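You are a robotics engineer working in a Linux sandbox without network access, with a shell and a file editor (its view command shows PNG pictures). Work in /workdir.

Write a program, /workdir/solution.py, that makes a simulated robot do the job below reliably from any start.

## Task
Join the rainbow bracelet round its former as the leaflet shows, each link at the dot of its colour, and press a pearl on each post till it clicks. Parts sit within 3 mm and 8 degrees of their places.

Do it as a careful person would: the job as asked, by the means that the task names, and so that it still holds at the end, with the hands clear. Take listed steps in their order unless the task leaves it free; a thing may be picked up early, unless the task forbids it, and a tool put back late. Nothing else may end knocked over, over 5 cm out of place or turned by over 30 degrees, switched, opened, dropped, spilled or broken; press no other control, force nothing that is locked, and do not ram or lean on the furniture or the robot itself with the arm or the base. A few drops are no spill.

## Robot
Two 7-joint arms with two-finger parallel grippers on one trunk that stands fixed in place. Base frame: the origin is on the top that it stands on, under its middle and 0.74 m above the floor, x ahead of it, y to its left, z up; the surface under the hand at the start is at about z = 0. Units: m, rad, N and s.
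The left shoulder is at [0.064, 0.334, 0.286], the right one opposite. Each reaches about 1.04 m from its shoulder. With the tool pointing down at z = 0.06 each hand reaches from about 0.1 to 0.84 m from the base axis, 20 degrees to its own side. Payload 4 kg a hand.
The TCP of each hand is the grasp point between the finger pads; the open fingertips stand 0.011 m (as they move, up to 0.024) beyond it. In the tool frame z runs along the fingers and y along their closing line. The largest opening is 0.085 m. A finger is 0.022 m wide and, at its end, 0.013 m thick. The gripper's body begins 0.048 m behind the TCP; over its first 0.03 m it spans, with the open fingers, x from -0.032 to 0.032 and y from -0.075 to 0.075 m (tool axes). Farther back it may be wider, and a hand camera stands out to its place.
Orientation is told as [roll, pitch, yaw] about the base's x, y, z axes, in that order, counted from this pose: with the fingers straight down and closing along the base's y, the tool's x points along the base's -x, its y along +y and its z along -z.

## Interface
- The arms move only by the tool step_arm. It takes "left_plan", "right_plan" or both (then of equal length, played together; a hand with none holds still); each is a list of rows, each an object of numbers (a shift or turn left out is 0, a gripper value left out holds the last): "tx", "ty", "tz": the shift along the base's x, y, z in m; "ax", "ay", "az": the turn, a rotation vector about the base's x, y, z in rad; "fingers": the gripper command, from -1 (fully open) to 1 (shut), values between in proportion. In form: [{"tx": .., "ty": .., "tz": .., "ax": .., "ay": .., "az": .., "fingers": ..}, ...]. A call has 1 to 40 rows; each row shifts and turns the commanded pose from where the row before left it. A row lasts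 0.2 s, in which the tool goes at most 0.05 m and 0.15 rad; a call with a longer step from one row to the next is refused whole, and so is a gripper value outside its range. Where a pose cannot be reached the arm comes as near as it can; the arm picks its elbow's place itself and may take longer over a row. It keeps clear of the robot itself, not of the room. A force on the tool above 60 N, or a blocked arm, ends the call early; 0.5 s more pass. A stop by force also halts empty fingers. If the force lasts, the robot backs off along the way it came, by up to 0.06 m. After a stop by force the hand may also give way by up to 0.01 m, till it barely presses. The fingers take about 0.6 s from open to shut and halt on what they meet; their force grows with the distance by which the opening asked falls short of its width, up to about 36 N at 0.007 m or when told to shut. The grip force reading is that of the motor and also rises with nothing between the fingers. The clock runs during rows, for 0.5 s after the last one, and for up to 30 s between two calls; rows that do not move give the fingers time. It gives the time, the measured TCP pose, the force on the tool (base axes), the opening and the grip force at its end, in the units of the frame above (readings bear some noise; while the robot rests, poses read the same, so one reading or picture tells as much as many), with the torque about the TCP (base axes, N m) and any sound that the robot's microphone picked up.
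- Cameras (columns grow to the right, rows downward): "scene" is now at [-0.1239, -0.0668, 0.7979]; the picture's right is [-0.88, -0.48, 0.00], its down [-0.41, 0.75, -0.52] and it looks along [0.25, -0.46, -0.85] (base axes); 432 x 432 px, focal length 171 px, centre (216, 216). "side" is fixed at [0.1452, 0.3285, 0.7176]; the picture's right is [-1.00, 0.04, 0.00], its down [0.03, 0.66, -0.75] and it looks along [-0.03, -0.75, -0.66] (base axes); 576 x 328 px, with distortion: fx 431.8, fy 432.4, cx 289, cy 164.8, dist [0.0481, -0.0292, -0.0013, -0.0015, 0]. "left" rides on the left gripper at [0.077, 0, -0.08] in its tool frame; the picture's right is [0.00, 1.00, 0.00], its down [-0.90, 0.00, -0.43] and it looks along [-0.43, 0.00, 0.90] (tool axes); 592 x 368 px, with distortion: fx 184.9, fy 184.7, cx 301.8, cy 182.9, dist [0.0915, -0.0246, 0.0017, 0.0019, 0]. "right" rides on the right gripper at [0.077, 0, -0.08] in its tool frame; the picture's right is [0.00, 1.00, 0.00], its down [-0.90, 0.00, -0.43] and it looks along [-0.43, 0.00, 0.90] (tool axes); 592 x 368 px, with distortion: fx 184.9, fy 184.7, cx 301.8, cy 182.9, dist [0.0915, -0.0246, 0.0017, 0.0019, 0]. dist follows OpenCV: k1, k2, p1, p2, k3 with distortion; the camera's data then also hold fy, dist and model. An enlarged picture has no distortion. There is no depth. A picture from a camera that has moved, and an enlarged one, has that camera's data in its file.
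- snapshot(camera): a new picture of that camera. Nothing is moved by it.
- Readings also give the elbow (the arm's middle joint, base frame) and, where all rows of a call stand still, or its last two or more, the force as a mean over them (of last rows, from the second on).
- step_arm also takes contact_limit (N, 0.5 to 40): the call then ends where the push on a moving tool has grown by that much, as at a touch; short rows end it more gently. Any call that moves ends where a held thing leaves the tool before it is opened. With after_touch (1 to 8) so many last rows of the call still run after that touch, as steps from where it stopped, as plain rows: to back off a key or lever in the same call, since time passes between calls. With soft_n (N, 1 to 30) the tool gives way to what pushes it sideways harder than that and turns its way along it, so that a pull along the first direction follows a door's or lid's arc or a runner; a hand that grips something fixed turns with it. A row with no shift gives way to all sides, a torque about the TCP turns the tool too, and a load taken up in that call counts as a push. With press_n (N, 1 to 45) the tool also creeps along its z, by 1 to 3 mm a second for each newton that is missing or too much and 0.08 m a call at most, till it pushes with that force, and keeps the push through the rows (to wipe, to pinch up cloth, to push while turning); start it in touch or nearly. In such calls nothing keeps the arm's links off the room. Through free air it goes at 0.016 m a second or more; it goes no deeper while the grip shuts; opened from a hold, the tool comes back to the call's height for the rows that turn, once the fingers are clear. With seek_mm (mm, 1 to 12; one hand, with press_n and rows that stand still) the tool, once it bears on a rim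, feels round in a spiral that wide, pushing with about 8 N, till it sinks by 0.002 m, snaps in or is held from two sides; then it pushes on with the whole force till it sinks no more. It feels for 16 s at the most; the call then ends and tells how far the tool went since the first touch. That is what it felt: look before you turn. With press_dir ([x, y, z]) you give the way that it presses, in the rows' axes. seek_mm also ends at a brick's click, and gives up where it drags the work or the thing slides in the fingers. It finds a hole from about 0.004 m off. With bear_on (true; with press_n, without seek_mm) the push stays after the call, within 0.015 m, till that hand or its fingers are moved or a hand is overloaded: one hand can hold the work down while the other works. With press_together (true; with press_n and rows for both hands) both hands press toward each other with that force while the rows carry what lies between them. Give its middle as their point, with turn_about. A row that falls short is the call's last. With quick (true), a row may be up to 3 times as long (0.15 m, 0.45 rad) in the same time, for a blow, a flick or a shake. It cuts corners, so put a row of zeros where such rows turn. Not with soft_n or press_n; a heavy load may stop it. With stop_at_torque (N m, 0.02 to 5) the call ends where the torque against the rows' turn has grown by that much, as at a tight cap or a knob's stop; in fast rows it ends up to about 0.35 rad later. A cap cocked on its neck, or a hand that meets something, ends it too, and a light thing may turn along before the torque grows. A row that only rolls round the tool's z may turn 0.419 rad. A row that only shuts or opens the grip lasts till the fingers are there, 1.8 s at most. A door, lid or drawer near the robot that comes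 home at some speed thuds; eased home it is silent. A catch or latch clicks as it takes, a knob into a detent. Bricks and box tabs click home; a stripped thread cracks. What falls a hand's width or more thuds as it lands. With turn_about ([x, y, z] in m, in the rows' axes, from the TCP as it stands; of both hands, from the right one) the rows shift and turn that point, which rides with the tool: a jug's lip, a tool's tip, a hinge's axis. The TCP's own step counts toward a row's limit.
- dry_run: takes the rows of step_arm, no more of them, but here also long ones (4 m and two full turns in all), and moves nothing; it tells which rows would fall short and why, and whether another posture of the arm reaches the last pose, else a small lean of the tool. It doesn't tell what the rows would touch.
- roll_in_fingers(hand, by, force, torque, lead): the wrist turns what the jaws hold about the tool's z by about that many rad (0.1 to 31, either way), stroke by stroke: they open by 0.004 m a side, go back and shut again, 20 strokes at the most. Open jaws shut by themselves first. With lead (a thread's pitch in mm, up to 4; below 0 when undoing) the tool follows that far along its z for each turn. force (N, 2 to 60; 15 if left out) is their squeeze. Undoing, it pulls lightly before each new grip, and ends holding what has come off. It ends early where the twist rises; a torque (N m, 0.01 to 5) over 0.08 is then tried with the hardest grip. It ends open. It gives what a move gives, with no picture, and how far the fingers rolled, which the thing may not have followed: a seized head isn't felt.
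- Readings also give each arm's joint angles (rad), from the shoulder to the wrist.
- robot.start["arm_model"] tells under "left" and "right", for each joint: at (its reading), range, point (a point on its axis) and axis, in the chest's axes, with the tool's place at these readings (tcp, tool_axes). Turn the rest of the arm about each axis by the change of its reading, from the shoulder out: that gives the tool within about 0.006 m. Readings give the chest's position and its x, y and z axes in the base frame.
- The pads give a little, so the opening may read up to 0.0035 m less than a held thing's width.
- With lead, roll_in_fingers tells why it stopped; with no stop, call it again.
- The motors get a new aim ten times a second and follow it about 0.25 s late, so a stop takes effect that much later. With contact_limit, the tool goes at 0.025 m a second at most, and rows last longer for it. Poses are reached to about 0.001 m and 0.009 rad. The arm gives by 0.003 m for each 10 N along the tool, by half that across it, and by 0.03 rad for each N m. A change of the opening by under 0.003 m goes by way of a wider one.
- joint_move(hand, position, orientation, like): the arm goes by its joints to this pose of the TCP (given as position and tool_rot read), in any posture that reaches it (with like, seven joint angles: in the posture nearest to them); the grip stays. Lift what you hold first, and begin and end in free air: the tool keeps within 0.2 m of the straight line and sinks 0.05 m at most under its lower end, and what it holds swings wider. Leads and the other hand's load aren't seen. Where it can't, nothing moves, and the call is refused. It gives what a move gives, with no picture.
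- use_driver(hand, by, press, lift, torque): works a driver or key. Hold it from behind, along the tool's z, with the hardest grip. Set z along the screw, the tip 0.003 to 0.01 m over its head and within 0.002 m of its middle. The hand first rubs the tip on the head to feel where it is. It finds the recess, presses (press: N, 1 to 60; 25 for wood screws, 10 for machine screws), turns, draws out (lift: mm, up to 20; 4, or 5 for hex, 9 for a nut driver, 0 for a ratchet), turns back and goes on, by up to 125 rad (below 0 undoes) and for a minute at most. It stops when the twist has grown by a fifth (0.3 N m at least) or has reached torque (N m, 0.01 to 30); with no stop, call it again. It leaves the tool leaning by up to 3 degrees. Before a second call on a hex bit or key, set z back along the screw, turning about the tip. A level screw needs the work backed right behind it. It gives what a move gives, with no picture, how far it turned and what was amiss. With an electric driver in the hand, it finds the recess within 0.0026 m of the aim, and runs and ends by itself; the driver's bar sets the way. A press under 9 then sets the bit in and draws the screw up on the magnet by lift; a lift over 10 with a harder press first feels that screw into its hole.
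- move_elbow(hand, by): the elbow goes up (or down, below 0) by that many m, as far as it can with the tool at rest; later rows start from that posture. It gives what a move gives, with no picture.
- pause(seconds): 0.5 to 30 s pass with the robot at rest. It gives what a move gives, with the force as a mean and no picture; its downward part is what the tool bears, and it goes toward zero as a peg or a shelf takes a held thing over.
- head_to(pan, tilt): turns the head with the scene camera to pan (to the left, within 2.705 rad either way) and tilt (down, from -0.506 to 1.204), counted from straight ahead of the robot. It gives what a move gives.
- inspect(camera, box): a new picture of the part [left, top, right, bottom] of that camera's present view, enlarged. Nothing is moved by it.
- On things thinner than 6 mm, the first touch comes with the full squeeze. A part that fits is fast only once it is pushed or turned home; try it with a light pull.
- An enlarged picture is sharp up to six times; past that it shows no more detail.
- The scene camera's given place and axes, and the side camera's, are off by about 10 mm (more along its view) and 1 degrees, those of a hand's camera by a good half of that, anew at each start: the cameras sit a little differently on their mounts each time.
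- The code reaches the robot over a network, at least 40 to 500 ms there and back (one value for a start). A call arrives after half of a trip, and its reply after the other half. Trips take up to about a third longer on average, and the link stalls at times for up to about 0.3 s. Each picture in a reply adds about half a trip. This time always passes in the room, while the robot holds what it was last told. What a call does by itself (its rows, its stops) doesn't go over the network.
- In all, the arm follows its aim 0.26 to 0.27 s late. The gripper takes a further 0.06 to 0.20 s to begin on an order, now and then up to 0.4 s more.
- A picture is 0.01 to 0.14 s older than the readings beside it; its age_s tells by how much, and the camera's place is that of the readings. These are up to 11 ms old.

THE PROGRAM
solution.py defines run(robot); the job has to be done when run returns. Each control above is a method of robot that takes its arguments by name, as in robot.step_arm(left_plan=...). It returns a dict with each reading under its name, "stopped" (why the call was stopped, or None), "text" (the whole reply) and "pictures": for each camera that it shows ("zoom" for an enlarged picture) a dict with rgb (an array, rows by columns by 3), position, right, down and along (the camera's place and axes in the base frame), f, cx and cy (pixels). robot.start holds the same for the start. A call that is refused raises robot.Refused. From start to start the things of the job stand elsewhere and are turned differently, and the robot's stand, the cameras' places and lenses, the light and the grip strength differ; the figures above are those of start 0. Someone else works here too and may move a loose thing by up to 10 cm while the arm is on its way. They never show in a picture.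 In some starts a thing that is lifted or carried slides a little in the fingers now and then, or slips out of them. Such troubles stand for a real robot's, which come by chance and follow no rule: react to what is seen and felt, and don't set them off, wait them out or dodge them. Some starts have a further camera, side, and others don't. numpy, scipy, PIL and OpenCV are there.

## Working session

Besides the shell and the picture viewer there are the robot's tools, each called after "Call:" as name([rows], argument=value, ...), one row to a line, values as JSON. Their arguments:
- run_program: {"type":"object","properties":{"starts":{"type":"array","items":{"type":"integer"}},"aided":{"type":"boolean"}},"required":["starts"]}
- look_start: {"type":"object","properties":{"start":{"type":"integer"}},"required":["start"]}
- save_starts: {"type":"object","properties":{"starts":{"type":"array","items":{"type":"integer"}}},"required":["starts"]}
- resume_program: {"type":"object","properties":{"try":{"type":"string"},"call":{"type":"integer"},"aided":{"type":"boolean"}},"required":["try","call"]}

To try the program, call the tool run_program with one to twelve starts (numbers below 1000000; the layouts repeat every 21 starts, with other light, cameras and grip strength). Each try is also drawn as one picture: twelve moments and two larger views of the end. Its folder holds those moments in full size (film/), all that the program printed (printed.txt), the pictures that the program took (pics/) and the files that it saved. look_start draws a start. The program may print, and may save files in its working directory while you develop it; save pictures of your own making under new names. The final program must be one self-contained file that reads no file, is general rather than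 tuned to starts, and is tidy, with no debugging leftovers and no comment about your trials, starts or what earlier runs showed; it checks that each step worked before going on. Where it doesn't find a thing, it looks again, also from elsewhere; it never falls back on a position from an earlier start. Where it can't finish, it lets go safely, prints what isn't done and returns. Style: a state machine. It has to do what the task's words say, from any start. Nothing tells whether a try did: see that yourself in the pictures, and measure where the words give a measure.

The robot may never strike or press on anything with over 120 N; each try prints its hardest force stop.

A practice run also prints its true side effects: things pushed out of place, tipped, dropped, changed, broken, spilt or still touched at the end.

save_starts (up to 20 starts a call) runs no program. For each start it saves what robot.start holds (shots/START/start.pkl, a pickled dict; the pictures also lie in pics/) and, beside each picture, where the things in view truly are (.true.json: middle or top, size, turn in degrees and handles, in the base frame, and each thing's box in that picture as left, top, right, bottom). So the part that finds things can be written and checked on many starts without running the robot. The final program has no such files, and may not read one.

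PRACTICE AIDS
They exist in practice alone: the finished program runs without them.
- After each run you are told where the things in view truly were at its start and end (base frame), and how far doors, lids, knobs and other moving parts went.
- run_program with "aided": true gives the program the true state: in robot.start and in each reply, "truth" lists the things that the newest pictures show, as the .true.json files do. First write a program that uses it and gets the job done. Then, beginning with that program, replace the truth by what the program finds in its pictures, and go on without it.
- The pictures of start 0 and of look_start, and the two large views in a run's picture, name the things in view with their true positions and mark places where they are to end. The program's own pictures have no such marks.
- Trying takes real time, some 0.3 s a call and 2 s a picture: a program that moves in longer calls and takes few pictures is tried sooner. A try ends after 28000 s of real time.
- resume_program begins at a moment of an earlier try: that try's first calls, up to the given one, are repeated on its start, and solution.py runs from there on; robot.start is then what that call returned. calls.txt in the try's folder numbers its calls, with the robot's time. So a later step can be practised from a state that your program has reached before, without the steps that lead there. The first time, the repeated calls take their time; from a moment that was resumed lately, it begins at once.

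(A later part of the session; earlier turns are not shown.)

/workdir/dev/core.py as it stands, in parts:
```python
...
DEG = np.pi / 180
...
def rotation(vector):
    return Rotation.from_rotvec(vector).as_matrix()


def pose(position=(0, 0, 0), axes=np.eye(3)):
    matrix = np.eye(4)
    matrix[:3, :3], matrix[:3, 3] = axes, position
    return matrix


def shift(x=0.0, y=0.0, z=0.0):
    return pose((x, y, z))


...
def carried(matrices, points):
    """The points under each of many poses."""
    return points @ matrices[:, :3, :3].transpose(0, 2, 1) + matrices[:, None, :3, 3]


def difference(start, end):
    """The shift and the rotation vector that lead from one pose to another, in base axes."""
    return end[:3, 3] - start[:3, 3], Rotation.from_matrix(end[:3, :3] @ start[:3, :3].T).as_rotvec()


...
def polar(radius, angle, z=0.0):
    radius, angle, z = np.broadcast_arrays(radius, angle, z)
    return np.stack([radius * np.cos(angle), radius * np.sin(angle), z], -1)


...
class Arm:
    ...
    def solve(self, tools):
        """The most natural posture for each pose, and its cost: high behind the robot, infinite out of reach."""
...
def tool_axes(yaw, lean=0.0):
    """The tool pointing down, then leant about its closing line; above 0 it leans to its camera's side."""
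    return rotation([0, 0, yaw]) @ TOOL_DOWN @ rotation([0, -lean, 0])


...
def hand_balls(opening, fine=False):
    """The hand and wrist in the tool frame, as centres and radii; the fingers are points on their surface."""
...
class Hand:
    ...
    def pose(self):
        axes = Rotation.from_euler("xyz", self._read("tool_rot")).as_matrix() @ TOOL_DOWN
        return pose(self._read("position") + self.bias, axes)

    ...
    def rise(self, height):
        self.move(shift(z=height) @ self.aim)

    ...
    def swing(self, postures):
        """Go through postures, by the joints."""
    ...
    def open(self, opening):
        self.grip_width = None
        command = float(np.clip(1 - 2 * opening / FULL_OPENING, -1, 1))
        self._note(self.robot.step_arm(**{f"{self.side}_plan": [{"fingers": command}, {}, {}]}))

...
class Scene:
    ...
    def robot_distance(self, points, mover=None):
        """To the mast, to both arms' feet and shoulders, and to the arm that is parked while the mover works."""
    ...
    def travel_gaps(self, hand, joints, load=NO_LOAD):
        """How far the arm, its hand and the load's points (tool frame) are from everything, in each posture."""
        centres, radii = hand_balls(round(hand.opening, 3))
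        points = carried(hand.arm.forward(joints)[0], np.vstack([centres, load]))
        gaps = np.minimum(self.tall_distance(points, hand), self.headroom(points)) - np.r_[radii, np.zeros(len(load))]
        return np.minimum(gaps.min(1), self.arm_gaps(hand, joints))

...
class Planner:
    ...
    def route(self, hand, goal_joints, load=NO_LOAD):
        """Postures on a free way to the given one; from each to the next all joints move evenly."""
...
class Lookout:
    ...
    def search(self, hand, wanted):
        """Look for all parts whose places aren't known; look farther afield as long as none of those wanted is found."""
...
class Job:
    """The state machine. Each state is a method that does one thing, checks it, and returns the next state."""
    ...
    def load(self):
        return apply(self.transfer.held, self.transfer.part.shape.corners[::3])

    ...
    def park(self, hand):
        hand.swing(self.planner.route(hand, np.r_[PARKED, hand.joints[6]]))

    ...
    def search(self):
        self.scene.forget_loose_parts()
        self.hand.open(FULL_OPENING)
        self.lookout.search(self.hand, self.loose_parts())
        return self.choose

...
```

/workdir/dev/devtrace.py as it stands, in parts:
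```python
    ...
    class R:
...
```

```bash
cd /workdir; cat dev/src/20_vision.py dev/src/22_finding.py
```

```text
# ---------------------------------------------------------------- pictures

class View:
    """A picture with its camera. The mount (shift, rotation vector) corrects the camera's told pose."""

    def __init__(self, picture, mount=np.zeros(6)):
        self.rgb = np.ascontiguousarray(picture["rgb"])
        self.height, self.width = self.rgb.shape[:2]
        left, _, right = np.linalg.svd(np.array([picture["right"], picture["down"], picture["along"]]).T)
        self.told = pose(picture["position"], left @ right)
        self.focal = np.array([picture["f"], picture.get("fy") or picture["f"]])
        self.centre = np.array([picture["cx"], picture["cy"]]) - 0.5
        self.distortion = np.zeros(5) if picture.get("dist") is None else np.array(picture["dist"], float)
        self._hsv = self._gradients = None
        self.tool = None
        self.screens = []  # Tests of which points the hand and its load hide.
        self.remount(mount)

    def remount(self, mount):
        self.camera = self.told @ pose(mount[:3], rotation(mount[3:]))
        self.eye = self.camera[:3, 3]

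    def project(self, points):
        """Pixels of points; those behind the camera land far outside the picture."""
        local = (np.asarray(points) - self.eye) @ self.camera[:3, :3]
        ahead = local[..., 2] > 0.3 * norm(local)
        depth = np.where(ahead, local[..., 2], 1.0)
        x, y = local[..., 0] / depth, local[..., 1] / depth
        if self.distortion.any():
            k1, k2, p1, p2, k3 = self.distortion
            r2 = x * x + y * y
            ahead = ahead & (r2 < 4.0)
            gain = 1 + r2 * (k1 + r2 * (k2 + r2 * k3))
            x, y = x * gain + 2 * p1 * x * y + p2 * (r2 + 2 * x * x), y * gain + p1 * (r2 + 2 * y * y) + 2 * p2 * x * y
        return np.where(ahead[..., None], np.stack([x, y], -1) * self.focal + self.centre, -1e4)

    def rays(self, pixels):
        flat = (np.asarray(pixels, float).reshape(-1, 1, 2) - self.centre) / self.focal
        flat = cv2.undistortPoints(flat, np.eye(3), self.distortion).reshape(np.shape(pixels))
        return unit(np.concatenate([flat, np.ones_like(flat[..., :1])], -1)) @ self.camera[:3, :3].T

    def on_plane(self, pixels, z):
        rays = self.rays(pixels)
        return self.eye + rays * ((z - self.eye[2]) / np.minimum(rays[..., 2], -0.02))[..., None]

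    def pixels_per_metre(self, point):
        return self.focal[0] / max((point - self.eye) @ self.camera[:3, 2], 0.02)

    def box_round(self, point, span):
        """The part of the picture round a point that shows about span metres from top to bottom."""
        size = np.array([self.width, self.height])
        half = size / 2 * np.clip(span * self.pixels_per_metre(point) / self.height, 1 / 6, 1)
        centre = np.clip(self.project(point), half, size - half)
        return np.round(np.r_[centre - half, centre + half]).astype(int).tolist()

    def contains(self, pixels, border=2):
        return ((pixels >= border) & (pixels < np.array([self.width, self.height]) - 1 - border)).all(-1)

    @staticmethod
    def sample(image, pixels):
        pixels = np.asarray(pixels, np.float32)
        if pixels.ndim == 2:
            return View.sample(image, pixels[None])[0]
        return cv2.remap(image, pixels[..., 0], pixels[..., 1], cv2.INTER_LINEAR)

    @property
    def hsv(self):
        if self._hsv is None:
            self._hsv = cv2.cvtColor(cv2.GaussianBlur(self.rgb.astype(np.float32) / 255, (0, 0), 0.6), cv2.COLOR_RGB2HSV)
        return self._hsv

    def mask(self, colour, pale=False):
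        """The pixels of a colour; with pale also those that glare has thinned, unless they could be wood."""
        first, last, saturation = HUES[colour]
        hue, sat, value = cv2.split(self.hsv)
        if pale:
            saturation = np.where((hue > 21) & (hue < 44), saturation, 0.7 * saturation)
        return (((hue - first) % 360 <= (last - first) % 360) & (sat > saturation) & (sat * value > 0.06)).astype(np.uint8)

    def edges(self, pixels, normals, reach):
        """Along each normal: the offsets tried, and the strength (0 to 1) of a like-directed edge at each."""
        if self._gradients is None:
            image = cv2.GaussianBlur(np.log(self.rgb.astype(np.float32) + 40), (0, 0), 1.0)
            self._gradients = [cv2.Sobel(image, cv2.CV_32F, dx, 1 - dx, scale=1 / 8) for dx in (1, 0)]
        step = 0.5
        offsets = np.arange(-np.ceil(reach / step) - 1, np.ceil(reach / step) + 2) * step
        places = pixels[:, None] + normals[:, None] * offsets[:, None]
        gx, gy = (cv2.remap(g, *places.astype(np.float32).transpose(2, 0, 1), cv2.INTER_CUBIC) for g in self._gradients)
        nx, ny = normals.T[:, :, None, None]
        across, along = norm(gx * nx + gy * ny), norm(gy * nx - gx * ny)
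        before, here, after = across[:, :-2], across[:, 1:-1], across[:, 2:]
        peak = (here > before) & (here >= after)
        fine = np.where(peak, 0.5 * (before - after) / np.minimum(before - 2 * here + after, -1e-9), 0)
        aligned = (here ** 2 / (here ** 2 + along[:, 1:-1] ** 2 + 1e-12)) ** 3
        return offsets[1:-1] + step * fine, peak * aligned * here ** 2 / (here ** 2 + 0.045 ** 2), places[:, 1:-1]


def match_edges(view, points, tangents, spread, allowed=None):
    """For model edge points: their pixels, normals, the offset to the nearest edge seen, and its weight."""
    pixels = view.project(points)
    direction = view.project(points + 0.1 * MM * tangents) - pixels
    normals = unit(direction[:, ::-1] * [1, -1])
    offsets, strength, places = view.edges(pixels, normals, 2.5 * spread)
    if allowed is not None:
        strength = strength * allowed(places)
    likelihood = strength * np.exp(-0.5 * (offsets / spread) ** 2)
    total = likelihood.sum(1)
    sharp = likelihood ** 2
    usable = view.contains(pixels) & (norm(direction) > 0.02 * MM * view.pixels_per_metre(points.mean(0)))
    return pixels, normals, (sharp * offsets).sum(1) / (sharp.sum(1) + 1e-12), usable * total / (total + 0.25), usable


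Fit = namedtuple("Fit", "pose score")
# How far from the model's edges (mm) the picture's edges are sought, round by round.
WIDE_SEARCH, NARROW_SEARCH = (1.5, 1.0, 0.7, 0.5, 0.35, 0.25, 0.18, 0.18), (0.5, 0.35, 0.25, 0.18, 0.18)


def fit_shape(views, kind, start, freedom, spreads=WIDE_SEARCH, others=(), axes=np.eye(3)):
    """Fit a part's edges to the pictures.

    freedom: how far the part may be from start, as three shifts (mm) and three turns (degrees) along
    the axes. others: parts that may stand before it. The score is the share of the part's edges that
    are seen where the fitted pose puts them.
    """
    shape, current = shape_of(kind), start.copy()
    stiffness = np.diag(1 / (np.array(freedom) * np.repeat([MM, DEG], 3))) @ np.kron(np.eye(2), axes.T)
    nearby = [None if kind == "pearl" else cv2.dilate(view.mask(kind, pale=True), np.ones((7, 7), np.uint8)).astype(np.float32)
              for view in views]
    score = 0.0
    for spread in spreads:
        outlines = []
        for view in views:
            points, tangents, coloured = shape.contour(apply(inverse(current), view.eye))
            keep = np.ones(len(points), bool)
            for hides in view.screens + [other.hides for other in others]:
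                keep &= ~hides(apply(current, points), view.eye)
            outlines.append((points[keep], tangents[keep], coloured[keep]))
        for _ in range(2):
            middle = apply(current, shape.middle)
            drift = np.r_[middle - apply(start, shape.middle), difference(start, current)[1]]
            rows, wanted, found, sought = [stiffness], [-stiffness @ drift], 0.0, 0
            for view, near, (points, tangents, coloured) in zip(views, nearby, outlines):
                if len(points) < 6:
                    continue
                points = apply(current, points)
                width = max(spread * MM * view.pixels_per_metre(middle), 0.9)
                allowed = None if near is None else (
                    lambda places: np.where(coloured[:, None], 0.15 + 0.85 * View.sample(near, places), 1.0))
                pixels, normals, offsets, weights, usable = match_edges(view, points, tangents @ current[:3, :3].T, width, allowed)
                slope = np.stack([((view.project(points + 0.1 * MM * axis) - pixels) * normals).sum(1)
                                  for axis in np.eye(3)], 1) / (0.1 * MM)
                scale = np.sqrt(weights) / (1.5 * width)
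                rows.append(np.hstack([slope, np.cross(points - middle, slope)]) * scale[:, None])
                wanted.append(offsets * scale)
                found, sought = found + weights.sum() / 0.8, sought + usable.sum()
            step = np.linalg.lstsq(np.vstack(rows), np.concatenate(wanted), rcond=None)[0]
            current = shift(*(middle + step[:3])) @ turn(*step[3:]) @ shift(*-middle) @ current
            score = found / max(sought, 20)
    return Fit(current, score)


def silhouette(view, pieces, part_pose):
    image = np.zeros((view.height, view.width), np.uint8)
    pixels = np.round(view.project(apply(part_pose, np.concatenate(pieces))) * 4).astype(np.int32)
    for corners in np.split(pixels, np.cumsum([len(piece) for piece in pieces])[:-1]):
        cv2.fillConvexPoly(image, cv2.convexHull(corners), 1, shift=2)
    return image


def blobs(mask, least=3):
    """Connected patches of a mask: centre, area and the patch's own mask."""
    count, labels, stats, centres = cv2.connectedComponentsWithStats(mask)
    return [(centres[k], stats[k, cv2.CC_STAT_AREA], labels == k) for k in range(1, count)
            if stats[k, cv2.CC_STAT_AREA] >= least]


def plane_area(view, pixel, z):
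    """The area of the level plane z that one pixel covers."""
    a, b, c = view.on_plane(pixel + np.array([[0, 0], [1, 0], [0, 1]]), z)
    return norm(np.cross(b - a, c - a))


# ---------------------------------------------------------------- the former

def find_former(view, z=DISC_HEIGHT):
    """The former's pose from its coloured dots, with the pixels of those seen; None if it isn't seen."""
    spots = []
    for index, colour in enumerate(RING_COLOURS):
        for centre, area, _ in blobs(view.mask(colour), 6):
            if 0.4 < area * plane_area(view, centre, z) / (np.pi * DOT_RADIUS ** 2) < 1.7:
                spots.append((index, centre, view.on_plane(centre, z)))
    wood, best, best_count = view.mask("wood").astype(np.float32), None, 2
    model = dot_places(np.eye(4))
    for (i, _, a), (j, _, b) in itertools.combinations(spots, 2):
        if i == j or abs(norm(b - a) / norm(model[j] - model[i]) - 1) > 0.15:
            continue
        guess = turn(z=bearing(b - a) - bearing(model[j] - model[i]))
        guess[:3, 3] = (a + b) / 2 - apply(guess, (model[i] + model[j]) / 2)
        places = dot_places(guess)
        seen = {k: centre for k, centre, place in spots if norm(place - places[k]) < 7 * MM}
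        face = apply(guess, polar(DOT_RING, (30 + 60 * np.arange(6)) * DEG + 12 * DEG))
        if len(seen) > best_count and View.sample(wood, view.project(np.vstack([face, guess[:3, 3]]))).mean() > 0.4:
            best, best_count = (guess, seen), len(seen)
    return best


def calibrate(sightings, former):
    """The camera's mount and the former's pose from (view, dots seen) pairs, and the misfit in pixels."""
    def unpack(x):
        for view, _ in sightings:
            view.remount(x[:6])
        return pose(x[6:9], rotation([0, 0, x[9]]))

    def prior(x):
        return 0.3 * np.r_[x[:3] / (6 * MM), x[3:6] / (0.7 * DEG), (x[8] - DISC_HEIGHT) / (3 * MM)]

    def centre_misfit(x):
        places = dot_places(unpack(x))
        return np.concatenate([view.project(places[k]) - pixel for view, dots in sightings for k, pixel in dots.items()] + [prior(x)])

    def rim_misfit(x, targets):
        points = apply(unpack(x), rims)
        return np.concatenate([((view.project(points) - pixels) * normals).sum(1) * weights
                               for (view, _), (pixels, normals, weights) in zip(sightings, targets)] + [prior(x)])

    angles = np.arange(24) * 15 * DEG
    rims = (dot_places(np.eye(4))[:, None] + polar(DOT_RADIUS, angles)).reshape(-1, 3)
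    tangents = np.tile(polar(1.0, angles + 90 * DEG), (6, 1))
    x = np.r_[np.zeros(6), former[:3, 3], bearing(former[:3, 0])]
    x = least_squares(centre_misfit, x, loss="soft_l1", f_scale=0.5, x_scale=0.01).x
    for spread in (2.0, 1.2):
        former, targets = unpack(x), []
        for view, dots in sightings:
            pixels, normals, offsets, weights, _ = match_edges(view, apply(former, rims), tangents @ former[:3, :3].T, spread)
            targets.append((pixels + normals * offsets[:, None], normals, (weights > 0.4) & np.repeat([k in dots for k in range(6)], 24)))
        solution = least_squares(rim_misfit, x, args=(targets,), loss="cauchy", f_scale=0.4, x_scale=0.01)
        x = solution.x
    return x[:6], unpack(x), np.median(np.abs(solution.fun[solution.fun != 0]))


# ---------------------------------------------------------------- finding things on the table

def spot_former(view):
    """Where a round patch of wood as large as the former lies, as seen from afar; None if there is none."""
    wood = cv2.morphologyEx(view.mask("wood"), cv2.MORPH_OPEN, np.ones((3, 3), np.uint8))
    patches = [(area * plane_area(view, centre, DISC_HEIGHT) / (np.pi * DISC_RADIUS ** 2), view.on_plane(centre, DISC_HEIGHT))
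               for centre, area, _ in blobs(wood, 20)]
    patches = [(abs(share - 0.8), place) for share, place in patches if 0.2 < share < 1.5 and norm(place) < 1.0]
    return min(patches, key=lambda patch: patch[0])[1] if patches else None


def table_mask(view, centre):
    """The pixels that have the tint of the table round the former's centre."""
    logs = np.log(cv2.GaussianBlur(view.rgb.astype(np.float32), (0, 0), 0.8) + 8)
    tint = logs[..., [0, 2]] - logs[..., [1]]
    pixels = view.project(centre * [1, 1, 0] + polar(np.linspace(0.08, 0.2, 6)[:, None], np.arange(60) * 6 * DEG)).reshape(-1, 2)
    samples = View.sample(np.dstack([tint, logs[..., 1]]), pixels[view.contains(pixels)] if view.contains(pixels).any() else pixels)
    usual = samples[(norm(samples[:, None] - samples) < 0.08).sum(1).argmax()]
    return ((norm(tint - usual[:2]) < 0.09) & (logs[..., 1] > usual[2] - 0.6)).astype(np.float32)


def find_leaflet(views, centre):
    """The leaflet's pose: its sheet faces the former's centre and covers print, and the table shows along its edges."""
    def on_sheet(across, up):
        across, up = np.broadcast_arrays(across, up)
        return np.stack([np.maximum(up, 0) * np.tan(LEAFLET_LEAN) + np.minimum(up, 0), across, np.maximum(up, 0)], -1).reshape(-1, 3)

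    def outline(inset):
        half, steps = LEAFLET_WIDTH / 2 - inset, np.linspace(0.03, 0.97, 12)
        return np.vstack([on_sheet((2 * steps - 1) * half, up) for up in (inset, LEAFLET_HEIGHT - inset)]
                         + [on_sheet(across, steps * LEAFLET_HEIGHT) for across in (-half, half)])

    def score(guesses, blur):
        places = np.tile(np.eye(4), (len(guesses), 1, 1))
        places[:, :3, :3], places[:, :2, 3] = rotation(np.outer(guesses[:, 2], UP)), guesses[:, :2]
        inner, outer, total = carried(places, np.vstack([sheet, outline(blur)])), carried(places, outline(-blur)), 0
        for view, (within, beside) in zip(views, evidence):
            facing = ((view.eye - places[:, :3, 3]) * (places[:, :3, :3] @ normal)).sum(1) > 0.05
            total += facing * (View.sample(within, view.project(inner)).sum(1) + View.sample(beside, view.project(outer)).sum(1))
        return total

    sheet = on_sheet(np.linspace(-0.42, 0.42, 8)[:, None] * LEAFLET_WIDTH, np.linspace(0.12, 0.8, 5) * LEAFLET_HEIGHT)
    normal, evidence = np.array([-np.cos(LEAFLET_LEAN), 0, np.sin(LEAFLET_LEAN)]), []
    for view in views:
        table, bright = table_mask(view, centre), view.hsv[..., 2] > 0.3
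        ink = cv2.blur(np.max([view.mask(colour) for colour in ("red", "green", "yellow", "purple")], 0).astype(np.float32), (15, 15))
        evidence.append((((0.15 * bright + 4 * np.minimum(ink, 0.3)) * (1 - table) - table).astype(np.float32), table))
    steps, chance = np.arange(-0.5, 0.51, 0.035), np.random.default_rng(0)
    guesses = np.array([(centre[0] + x, centre[1] + y, bearing((x, y)) + askew * DEG)
                        for x, y, askew in itertools.product(steps, steps, range(-60, 61, 12))])
    for blur in np.geomspace(25, 5, 7) * MM:
        best = guesses[np.argsort(-score(guesses, blur))[:40]]
        guesses = np.vstack([best, np.repeat(best, 40, 0) + chance.normal(size=(1600, 3)) * [0.6, 0.6, 3] * blur])
    return pose((*best[0, :2], 0), rotation(best[0, 2] * UP))


def spot_links(view, colour):
    """Where patches of a link's colour lie, those nearest to a link's size first."""
    mask = cv2.morphologyEx(view.mask(colour, pale=True), cv2.MORPH_CLOSE, np.ones((3, 3), np.uint8))
    patches = [(area * plane_area(view, centre, LINK_HEIGHT / 2) / (650 * MM ** 2), centre) for centre, area, _ in blobs(mask, 5)]
    patches = sorted((patch for patch in patches if 0.06 < patch[0] < 4), key=lambda patch: abs(np.log(patch[0])))
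    return [view.on_plane(centre, LINK_HEIGHT / 2) for _, centre in patches]


def spot_pearls(view):
    """Where white spots of a pearl's size lie, those that stand out most first."""
    white, spots = np.log(view.rgb.min(2).astype(np.float32) + 25), []
    for size in np.geomspace(1.2, 12, 9):
        core = cv2.GaussianBlur(white, (0, 0), 0.6 * size)
        ring = cv2.circle(np.zeros((2 * int(2.8 * size) + 3,) * 2, np.uint8), (int(2.8 * size) + 1,) * 2, int(2.8 * size), 1)
        contrast = core - cv2.dilate(cv2.GaussianBlur(white, (0, 0), 0.4 * size), ring)
        peaks = np.argwhere((contrast > 0.08) & (contrast == cv2.dilate(contrast, np.ones((5, 5), np.uint8))))
        for row, column in peaks:
            place = view.on_plane(np.array([column, row]), FELT_HEIGHT + PEARL.middle[2])
            if 0.7 < PEARL_RADIUS * view.pixels_per_metre(place) / (1.55 * size) < 1.4 and view.hsv[row, column, 1] < 0.25:
                spots.append((contrast[row, column], place))
    places = []
    for _, place in sorted(spots, key=lambda spot: -spot[0]):
        if all(norm(place - other) > 9 * MM for other in places):
            places.append(place)
    return places


def link_guesses(view, colour, point, floor):
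    """Poses of a link near a point whose outlines match its patch best: two upright ones, then some fallen ones."""
    shape, value, own = shape_of(colour), view.hsv[..., 2], view.mask(colour, pale=True)
    near = cv2.circle(np.zeros_like(own), np.round(view.project(point)).astype(int).tolist(),
                      int(45 * MM * view.pixels_per_metre(point)), 1, -1)
    glare = (value > 1.12 * np.median(value)) & (view.mask("wood") == 0)
    patches = blobs(cv2.morphologyEx((own | glare) & near, cv2.MORPH_CLOSE, np.ones((5, 5), np.uint8)), 30)
    if not patches:
        return []
    centre, area, patch = max(patches, key=lambda blob: own[blob[2]].sum())
    guesses = []
    for roll, count in ((0, 2), (90, 1), (-90, 1), (180, 1)):
        matches = []
        for yaw in np.arange(24) * 15 * DEG:
            place = resting(shape, turn(z=yaw) @ turn(y=roll * DEG), floor)
            middle = apply(place, shape.middle)
            place = shift(*view.on_plane(centre, middle[2]) - middle) @ place
            outline = cv2.moments(silhouette(view, shape.coloured_pieces, place))
            if outline["m00"]:
                seen_at = np.array([outline["m10"], outline["m01"]]) / outline["m00"]
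                place = shift(*view.on_plane(centre, middle[2]) - view.on_plane(seen_at, middle[2])) @ place
                common = cv2.countNonZero(silhouette(view, shape.coloured_pieces, place) & patch)
                matches.append((common / (area + outline["m00"] - common), place))
        guesses += [place for _, place in sorted(matches, key=lambda match: -match[0])[:count]]
    return guesses
```

```bash
cd /workdir; cat dev/src/55_lookout.py; cat dev/devtrace.py; cat dev/ko2.py; cat dev/t8.py; cat dev/brief.sh
```

```text
# ---------------------------------------------------------------- looking

GOOD_FIT = 0.55
# How far a part may be from a first guess: three shifts in mm and three turns in degrees.
ON_LEVEL_GROUND, ANYHOW = (3, 3, 0.3, 0.4, 0.4, 10), (4, 4, 4, 15, 15, 15)
IN_SEAT, IN_FINGERS, SLID = (1, 1, 0.6, 1.5, 1.5, 2), (0.6, 0.3, 0.6, 1, 1.5, 1), (2, 0.5, 2, 1.5, 8, 1.5)


def best_fit(fits):
    return max(fits, key=lambda fit: fit.score, default=Fit(None, 0.0))


def mismatch(part, place):
    """How far the part's joints, or a pearl's foot, lie from where that pose would have them: aside and above."""
    points = np.zeros((1, 3)) if part.shape is PEARL else part.shape.joints
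    offsets = apply(part.pose, points) - apply(place, points)
    return norm(offsets[:, :2]).max(), offsets[:, 2].max()


class Lookout:
    """Takes pictures and keeps the scene up to date with them."""

    def __init__(self, robot, scene, planner):
        self.robot, self.scene, self.planner = robot, scene, planner

    def head_view(self):
        return View(self.robot.snapshot(camera="scene")["pictures"]["scene"])

    def scan_for_former(self):
        """Roughly where the former stands; the head turns till it sees it."""
        place = spot_former(self.head_view())
        for pan, tilt_down in itertools.product((0.0, -1.1, 1.1, -2.2, 2.2), (1.05, 0.6)):
            if place is None:
                self.robot.head_to(pan=pan, tilt=tilt_down)
                place = spot_former(self.head_view())
        return place

    def views_round(self, hand, target, distances, radius):
        """Bring the camera to one viewpoint after another, each turned unlike those before."""
        taken = []
        for distance in distances:
            way = self.planner.way_to_look(hand, target, distance, radius, taken)
            if way:
                hand.swing(way)
                taken.append(hand.pose)
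                yield distance

    def calibrate(self, hand, centre):
        """Measure how the hand's camera sits, and the former's pose as that camera tells it; None if that fails."""
        scene, sightings, overviews, centre = self.scene, [], [self.head_view()], centre.copy()
        for distance in self.views_round(hand, centre, (0.4, 0.19, 0.19, 0.19, 0.4, 0.22, 0.4, 0.25), 0.06):
            view = hand.look(centre, 0.16 if sightings else 0.22)
            found = find_former(view)
            if found:
                former = found[0]
                sightings.append((view, found[1]))
                centre[:] = former[:3, 3]
            if distance > 0.3:
                overviews.append(hand.look())
            if scene.leaflet is None and sightings:
                scene.leaflet = find_leaflet(overviews, centre)
            if len(sightings) >= 4 and distance > 0.3:
                hand.mount, former, misfit = calibrate(sightings, former)
                if misfit < 0.7:
                    for view in overviews[1:]:
                        view.remount(hand.mount)
                    if not any(other.calibrated for other in scene.hands):
                        scene.leaflet = find_leaflet(overviews, centre)
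                    hand.calibrated = True
                    return former
        return None

    def search(self, hand, wanted):
        """Look for all parts whose places aren't known; look farther afield as long as none of those wanted is found."""
        scene = self.scene
        afield = [scene.centre + polar(0.22, angle) for angle in np.arange(6) * 60 * DEG]
        for target, distances in [(scene.centre, (0.4, 0.4, 0.4))] + [(target, (0.3, 0.3)) for target in afield]:
            for _ in self.views_round(hand, target, distances, 0.15):
                self.survey(hand)
                if all(part.pose is not None for part in scene.parts):
                    return
            if any(part.pose is not None for part in wanted):
                return

    def survey(self, hand):
        """Note the bare table and the parts that can be seen from here."""
        scene, view = self.scene, hand.look()
        table = table_mask(view, scene.centre)
        self.note_bare_table(view, table)

        def plausible(points):
            known = [part.middle for part in scene.known_parts] + list(dot_places(scene.former))
            return [point for point in points if norm(point - scene.centre) < 0.6 and norm(point - known).min() > 7 * MM
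                    and scene.in_sight(view.eye, point, hand)]

        fallen = []
        for kind in (*RING_COLOURS, "pearl"):
            missing = [part for part in scene.parts if part.kind == kind and part.pose is None]
            points = plausible(spot_pearls(view) if kind == "pearl" else spot_links(view, kind)) if missing else []
            for point in points[:len(missing) + 2]:
                if missing:
                    close = hand.look(point, 0.09)
                    fit, standing = self.identify(close, kind, point)
                    if fit.score > GOOD_FIT:
                        part = missing.pop()
                        part.pose = fit.pose
                        fallen += [] if standing else [part]
        for part in fallen:
            self.examine(hand, part)

    def note_bare_table(self, view, table):
        scene, steps = self.scene, np.arange(-0.3, 0.301, 0.02)
        spots = np.array([(x, y, 0) for x in steps for y in steps]) + (*scene.centre[:2], scene.table)
        round_about = np.vstack([polar(radius, np.arange(12) * 30 * DEG) for radius in (0.01, 0.03, 0.05)])
        bare = View.sample(table, view.project(spots[:, None] + round_about)).mean(1) > 0.97
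        scene.bare_table = np.vstack([scene.bare_table, spots[bare]])

    def identify(self, view, kind, point):
        """The pose of a part that is seen near a point, and whether it plainly stands upright on table or felt."""
        scene = self.scene
        aside = norm((point - scene.centre)[:2]) > DISC_RADIUS + 0.01
        ground = View.sample(view.hsv[..., 2], view.project(point * [1, 1, 0] + polar(0.014, np.arange(12) * 30 * DEG)))
        if kind == "pearl":
            white = View.sample(view.hsv[..., 2], view.project(point)[None])[0]
            on_felt = np.median(ground) < 0.55 * white
            floor = scene.table + (FELT_HEIGHT * on_felt if aside else DISC_HEIGHT)
            middle = view.on_plane(view.project(point), floor + PEARL.middle[2])
            return fit_shape([view], kind, shift(*middle - PEARL.middle), (3, 3, 0.3, 0.4, 0.4, 0.1)), aside and on_felt
        guesses = link_guesses(view, kind, point, scene.table + DISC_HEIGHT * (not aside))
        upright = best_fit(fit_shape([view], kind, guess, ON_LEVEL_GROUND) for guess in guesses[:2])
        if upright.score > 0.62:
            return upright, aside
        return best_fit(fit_shape([view], kind, guess, ANYHOW) for guess in guesses), False

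    def examine(self, hand, part):
        """Find out from two sides how a part lies that may have fallen over."""
        point, part.pose = part.middle, None
        views = [hand.look(point, 0.07) for _ in self.views_round(hand, point, (0.2, 0.2), 0.02)]
        if part.shape is PEARL:
            turns = [np.eye(4), turn(x=180 * DEG)] + [turn(z=yaw) @ turn(y=90 * DEG) for yaw in np.arange(8) * 45 * DEG]
            guesses = [shift(*point) @ turned @ shift(*-PEARL.middle) for turned in turns]
        else:
            guesses = [guess for view in views for guess in link_guesses(view, part.kind, point, point[2] - LINK_HEIGHT / 2)]
        fit = best_fit(fit_shape(views, part.kind, guess, ANYHOW, others=self.scene.known_parts) for guess in guesses)
        part.pose = fit.pose if fit.score > GOOD_FIT else None

    def find_again(self, hand, part):
        """The part's pose, as seen from right over it; None if it is no longer there."""
        view = hand.look(part.middle, 0.07)
        others = [other for other in self.scene.known_parts if other is not part]
        freedom = (3, 3, 0.3, 0.4, 0.4, 0.1) if part.shape is PEARL else ON_LEVEL_GROUND
        fit = fit_shape([view], part.kind, part.pose, freedom, (2.5,) + WIDE_SEARCH, others)
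        return fit.pose if fit.score > GOOD_FIT else None

    def find_in_fingers(self, hand, part, held):
        """The part's pose in the tool frame; None if it isn't seen there."""
        view = hand.look(apply(hand.pose @ held, part.shape.middle), 0.06)
        axes = view.tool[:3, :3]
        fit = fit_shape([view], part.kind, view.tool @ held, IN_FINGERS, NARROW_SEARCH, axes=axes)
        if fit.score < 0.72:
            middle = apply(held, part.shape.middle)
            slides = [shift(*middle + (x * MM, 0, z * MM)) @ turn(y=angle * DEG) @ shift(*-middle) @ held
                      for x, z, angle in itertools.product((0, -3, 3), (0, 3), (0, -14, 14))]
            slid = best_fit(fit_shape([view], part.kind, view.tool @ slide, SLID, axes=axes) for slide in slides)
            fit = slid if slid.score > fit.score + 0.06 else fit
        return inverse(view.tool) @ fit.pose if fit.score > 0.45 else None

    def measure_seated(self, views, parts):
        """Bring the poses of parts in the bracelet up to date; return those that aren't seen there."""
        unseen = []
        for part in parts:
            others = [other for other in self.scene.known_parts if other is not part and other.seated]
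            fit = fit_shape(views, part.kind, part.pose, IN_SEAT, WIDE_SEARCH[1:], others)
            if fit.score > 0.45:
                part.pose = fit.pose
            else:
                unseen.append(part)
        return unseen
"""Development wrapper: runs core.run with logging into log.txt / data.pkl (not part of the final program)."""
import sys,time,pickle,traceback,functools
sys.path.insert(0,'/workdir/dev')
import core
from core import *
def show(T): return None if T is None else '('+' '.join(f'{x:.1f}' for x in T[:3,3]*1e3)+' | '+' '.join(f'{x:.1f}' for x in Rotation.from_matrix(T[:3,:3]).as_euler('xyz',degrees=True))+')'
def run(robot,hook=None):
    LOG=open('log.txt','w'); D=dict(views=[],fits=[]); J=[None]; calls=[0]
    def now(): return J[0].hands[0].readings['time'] if J[0] else 0
    def log(*a): print(f'{now():6.1f} c{calls[0]}',*a,file=LOG,flush=True)
    class R:
        Refused=robot.Refused; start=robot.start
        def __getattr__(s,n):
            def f(**k):
                calls[0]+=1
                try: r=getattr(robot,n)(**k)
                except robot.Refused as e:
                    log('  REFUSED',n,str(e)[:150])
                    if n=='joint_move':
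                        h=[x for x in J[0].hands if x.side==k['hand']][0]; G=h.arm.forward(np.array([k['like']]))[0][0]
                        log('     from',np.round(h.joints,3).tolist(),'to',np.round(k['like'],3).tolist(),'open',h.opening,show(h.pose),show(G))
                        S=[h.aim]+interpolate(h.aim,G,0.03,0.1); rows=[dict(zip(('tx','ty','tz','ax','ay','az'),np.concatenate(difference(a,b)).tolist())) for a,b in zip(S,S[1:])][:40]
                        try: log('     dry',len(rows),robot.dry_run(**{h.side+'_plan':rows})['text'][:700].replace('\n',' / '))
                        except Exception as e2: log('dry failed',e2)
                    raise
                h=[l for l in r['text'].splitlines() if l.startswith('heard')]
                if h or (r.get('stopped') and 'as much as was asked' not in r['stopped']): log('    <',n,'stopped:',str(r.get('stopped'))[:160] if 'as much as' not in str(r.get('stopped')) else '',*h)
                return r
            return f
    def wrap(cls,name,after):
        f=getattr(cls,name)
        @functools.wraps(f)
        def g(*a,**k):
            t=time.process_time(); r=f(*a,**k); after(r,time.process_time()-t,*a,**k); return r
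        setattr(cls,name,g)
    for n in 'get_ready take_over change_hands choose search approach pick carry align set_down release inspect inspect_closely recover let_go check_all press_home nudge'.split():
        if not hasattr(Job,n): continue
        def mk(n,f):
            @functools.wraps(f)
            def g(s):
                J[0]=s; log(n.upper(),s.hand.side[0],s.step.name if s.step else '')
                if hook: hook(s,n,log)
                try: return f(s)
                except Hindered as e: log('  !! Hindered',e); raise
            return g
        setattr(Job,n,mk(n,getattr(Job,n)))
    def looked(v,dt,h,point=None,span=0):
        v.id=len(D['views']); D['views'].append(dict(png=cv2.imencode('.png',v.rgb)[1],told=v.told,focal=v.focal,centre=v.centre,dist=v.distortion,opening=h.opening,tool=v.tool,mount=h.mount,side=h.side,truth=h.readings.get('truth'),call=calls[0],time=now()))
    wrap(Hand,'look',looked)
    def fitted(r,dt,views,kind,start,freedom,spreads=None,others=(),axes=np.eye(3)):
        D['fits'].append(dict(views=[v.id for v in views],kind=kind,start=start,freedom=freedom,pose=r.pose,score=r.score,others=[(o.kind,o.pose) for o in others],by=sys._getframe(2).f_code.co_name))
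    wrap(core,'fit_shape',fitted)
    def lastfits(n0): return ' '.join(f"{f['score']:.2f}" for f in D['fits'][n0:][:8])
    mark=[0]
    def since():
        s=lastfits(mark[0]); mark[0]=len(D['fits']); return f"v{len(D['views'])-1} [{s}]"
    def rel(T): return show(inverse(J[0].scene.former)@T) if T is not None else None
    wrap(core,'calibrate',lambda r,dt,*a: log('  calibrated',np.round(r[0]*1e3,1),show(r[1]),round(r[2],2)))
    wrap(core,'find_leaflet',lambda r,dt,*a: log('  leaflet',show(r),f'{dt:.1f}s'))
    wrap(Lookout,'identify',lambda r,dt,s,v,kind,p: log('  identify',kind,show(r[0].pose),r[1],since()))
    wrap(Lookout,'examine',lambda r,dt,s,h,part: log('  examine',part.kind,show(part.pose),since()))
    wrap(Lookout,'find_again',lambda r,dt,s,h,part: log('  again',show(r),'was',show(part.pose),since()))
    def infing(r,dt,s,h,part,held):
        if r is None: return log('  in fingers: none',since())
        d=apply(r,part.shape.middle)-apply(held,part.shape.middle)
        log('  in fingers moved',np.round(d*1e3,1),np.round(difference(held,r)[1]/DEG,1),f'open {h.opening*1e3:.1f}',since())
    wrap(Lookout,'find_in_fingers',infing)
    def measured(r,dt,s,views,parts):
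        o=[]
        for p in parts:
            seat=min((st.seat for st in J[0].steps() if st.kind==p.kind),key=lambda S:norm(S[:3,3]-p.pose[:3,3])); a,b=mismatch(p,seat); o.append(f"{p.kind[:2]}{'?' if p in r else ''} {a*1e3:.1f}/{b*1e3:.1f}")
        n0=mark[0]; mark[0]=len(D['fits']); log('  ring',' '.join(o),[v.id for v in views],' '.join(f"{f['score']:.2f}" for f in D['fits'][n0:]),f'{dt:.1f}s')
    wrap(Lookout,'measure_seated',measured)
    def chosen(t,dt,*a):
        if t is None: return log('  no plan',f'{dt:.1f}s')
        pick=t.part.pose@inverse(t.held)
        log(f"  plan {t.hand.side} {'seat' if t.goal.is_seat else 'STAGE '+show(t.goal.pose)} w{t.grip.width*1e3:.0f} lean {np.degrees(np.arctan2(-pick[2,0],-pick[2,2])):.0f} drop {t.goal.drop*1e3:.0f} cost {t.cost:.2f} {dt:.1f}s")
    wrap(Planner,'choose',chosen)
    def felt(r,dt,h,goals,force,length=0):
        d=difference(goals[-1],h.pose); log(f'  feel {force} reached {r} off',np.round(d[0]*1e3,1),np.round(d[1]/DEG,1),'F',h._read('ft_force'),f'open {h.opening*1e3:.1f}')
    wrap(Hand,'feel',felt)
    wrap(Hand,'grip',lambda r,dt,h: log(f'  gripped {h.opening*1e3:.1f}'))
    try: core.run(R())
    except Exception: log(traceback.format_exc()); print(traceback.format_exc()[-600:])
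    finally:
        log('END'); pickle.dump(D,open('data.pkl','wb'))
import sys,re,pickle; sys.path.insert(0,'/workdir/dev')
from core import *
def rows_of(S): return [dict(zip(('tx','ty','tz','ax','ay','az'),np.concatenate(difference(a,b)).tolist())) for a,b in zip(S,S[1:])]
def run(robot):
    job=Job(robot); L,R=job.hands; sc,pl=job.scene,job.planner; out=[]
    for h in (L,R):
        if h.pose[2,3]<0.34: h.rise(0.34-h.pose[2,3])
    lf=[x for x in robot.start['truth'] if 'leaflet' in x['name']][0]; sc.leaflet=pose([*lf['centre'][:2],0],rotation([0,0,(lf['yaw']+90)*DEG]))@shift(x=-0.0965)
    foot=R.arm.foot
    def probe(h,az,lean,flip,z,tag,twist=0):
        # the tool points at the foot from azimuth az
        ax=tool_axes(az+twist+(np.pi if not flip else 0),lean if not flip else -lean)
        if (ax[:,2]@polar(1.0,az))>1e-6: ax=tool_axes(az+twist+(0 if not flip else np.pi),lean if not flip else -lean)
        P=lambda d: pose(foot+polar(d,az,z),ax)
        S=[h.aim,P(0.17),P(0.135)]+[P(0.135-0.0025*k) for k in range(1,39)]
        t=robot.dry_run(**{h.side+'_plan':rows_of(S)})['text']
        m=re.search(r'fall short: row (\d+)',t); k=int(m.group(1)) if m else 41
        out.append(dict(side=h.side,az=az,lean=lean,flip=flip,z=z,opening=h.opening,k=k,ok=S[k-1],bad=S[min(k,40)],joints=h.joints,text=t[:400],twist=twist))
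        return P
    def goto(h,az,lean,flip):
        ax=tool_axes(az+(np.pi if not flip else 0),lean if not flip else -lean)
        if (ax[:,2]@polar(1.0,az))>1e-6: ax=tool_axes(az+(0 if not flip else np.pi),lean if not flip else -lean)
        q,c=h.arm.solve(pose(foot+polar(0.17,az,0.13),ax)[None]); h.swing(pl.route(h,q[0]))
    for h,o in ((R,L),(L,R)):
        job.park(o)
        for flip in (0,1):
            goto(h,0 if h is R else 40*DEG,45*DEG,flip)
            for op in (0.014,0.041,0.056):
                h.open(op)
                for az,lean,z in itertools.product((0,-40,40) if h is R else (20,55),(30,50,60) if h is R else (15,30,50),(0.03,0.05,0.07,0.095,0.13)):
                    if op!=0.041 and (az not in (0,20) or z in (0.05,0.07)): continue
                    probe(h,az*DEG,lean*DEG,flip,z,'')
                pickle.dump(out,open('ko.pkl','wb'))
from core import *
import pickle,re,collections
O=pickle.load(open('/workdir/runs/022_start33/ko.pkl','rb')); foot=np.array([0.064,-0.334,0])
T=collections.OrderedDict()
for o in O:
    c,r=hand_balls(round(o['opening'],4),True); P=apply(o['ok'],c); g=norm(P[:,:2]-foot[:2])-r; fg=g[r==0].min(); bg=g[r>0].min()
    why=re.search(r'\(row \d+: ([^;]*)',o['text']); why=why.group(1) if why else ''
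    T.setdefault((o['side'][0],o['flip'],round(o['opening']*1e3),round(o['az']/DEG),round(o['lean']/DEG)),[]).append(f"z{o['z']*1e3:.0f}: {norm((o['ok'][:3,3]-foot)[:2])*1e3:.0f}/f{fg*1e3:.0f}/b{bg*1e3:.0f}{'' if 'body' in why else '*'}")
for k,v in T.items(): print(*k,' '.join(v))
print(collections.Counter(re.search(r'\(row \d+: ([^;]*)',o['text']).group(1) for o in O if '(row' in o['text']))
#!/bin/bash
# usage: brief.sh NNN  -> one block per start with the unusual log lines
for d in /workdir/runs/$1_start*; do echo "== $(basename $d) $(tail -1 $d/log.txt | cut -c1-16) hands:$(grep -c CHANGE_HANDS $d/log.txt) stage:$(grep -c 'plan .* STAGE' $d/log.txt) setdowns:$(grep -c SET_DOWN $d/log.txt) picks:$(grep -c PICK $d/log.txt) searches:$(grep -c SEARCH $d/log.txt) close:$(grep -c CLOSELY $d/log.txt) | $(tail -1 $d/printed.txt | cut -c1-80)"; grep -E "REFUSED|!!|LET_GO|Traceback|Error|no plan|none|again None|examine|stopped: [a-z]|heard: [^s]" $d/log.txt | cut -c1-${2:-170} | head -${3:-8}; done
```

```bash
cd /workdir; cat > dev/ko3.py <<'EOF'
import sys,re,pickle; sys.path.insert(0,'/workdir/dev')
from core import *
def rows_of(S): return [dict(zip(('tx','ty','tz','ax','ay','az'),np.concatenate(difference(a,b)).tolist())) for a,b in zip(S,S[1:])]
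def run(robot):
    job=Job(robot); L,R=job.hands; sc,pl=job.scene,job.planner; out=[]
    rng=np.random.default_rng(int(abs(robot.start['left_position'][0]*1e4+robot.start['right_position'][1]*1e5+robot.start['pictures']['scene']['rgb'].sum())))
    for h in (L,R):
        if h.pose[2,3]<0.34: h.rise(0.34-h.pose[2,3])
    lf=[x for x in robot.start['truth'] if 'leaflet' in x['name']][0]; sc.leaflet=pose([*lf['centre'][:2],0],rotation([0,0,(lf['yaw']+90)*DEG]))@shift(x=-0.0965)
    foot=R.arm.foot
    def reach(h,az,ax,z,op):
        c,r=hand_balls(round(op,3)); ds=np.arange(0.3,0.03,-0.002)
        T=np.array([pose(foot+polar(d,az,z),ax) for d in ds]); g=(sc.robot_distance(carried(T,c),h)-r).min(1)
        return ds[np.argmax(g<0)] if (g<0).any() else None
    for h,o in ((L,R),(R,L)):
        job.park(o); n=0
        while n<(14 if h is L else 7):
            az,yaw,lean,op=rng.uniform(-50,100)*DEG,rng.uniform(0,360)*DEG,rng.uniform(-60,60)*DEG,rng.choice([0.014,0.022,0.041,0.05,0.056])
            d=reach(h,az,tool_axes(yaw,lean),0.04,op)
            if d is None or d>0.16: continue
            q,c=h.arm.solve(pose(foot+polar(d+0.03,az,0.12),tool_axes(yaw,lean))[None])
            if c[0]>2: continue
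            h.open(op)
            if sc.travel_gaps(h,q)[0]<0.02: continue
            try: h.swing(pl.route(h,q[0]))
            except Exception as e: print(e); continue
            n+=1
            for k in range(9):
                a,y,l,z=az+rng.uniform(-25,25)*DEG,yaw+rng.uniform(-25,25)*DEG,np.clip(lean+rng.uniform(-15,15)*DEG,-60*DEG,60*DEG),rng.uniform(0.025,0.1)
                ax=tool_axes(y,l); d=reach(h,a,ax,z,op)
                if d is None or d>0.22: continue
                P=lambda d: pose(foot+polar(d,a,z),ax)
                S=[h.aim,P(d+0.05)]+[P(d+0.04-0.002*k) for k in range(39)]
                t=robot.dry_run(**{h.side+'_plan':rows_of(S)})['text']
                m=re.search(r'fall short: row (\d+)',t); k=int(m.group(1)) if m else 41
                out.append(dict(side=h.side,az=a,yaw=y,lean=l,z=z,opening=h.opening,k=k,ok=S[k-1],bad=S[min(k,40)],joints=h.joints,other=o.joints,text=t[:600]))
            pickle.dump(out,open('ko.pkl','wb'))
EOF
cp solution.py dev/solution_trace.py; cat solution.py; printf "import sys; sys.path.insert(0,'/workdir/dev')\nfrom ko3 import run\n" > solution.py; python3 -c "
import pickle
O=pickle.load(open('runs/022_start33/ko.pkl','rb')); print(O[5]['text'])"
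```

```text
import sys; sys.path.insert(0,'/workdir/dev')
from devtrace import run
every row is in reach
```

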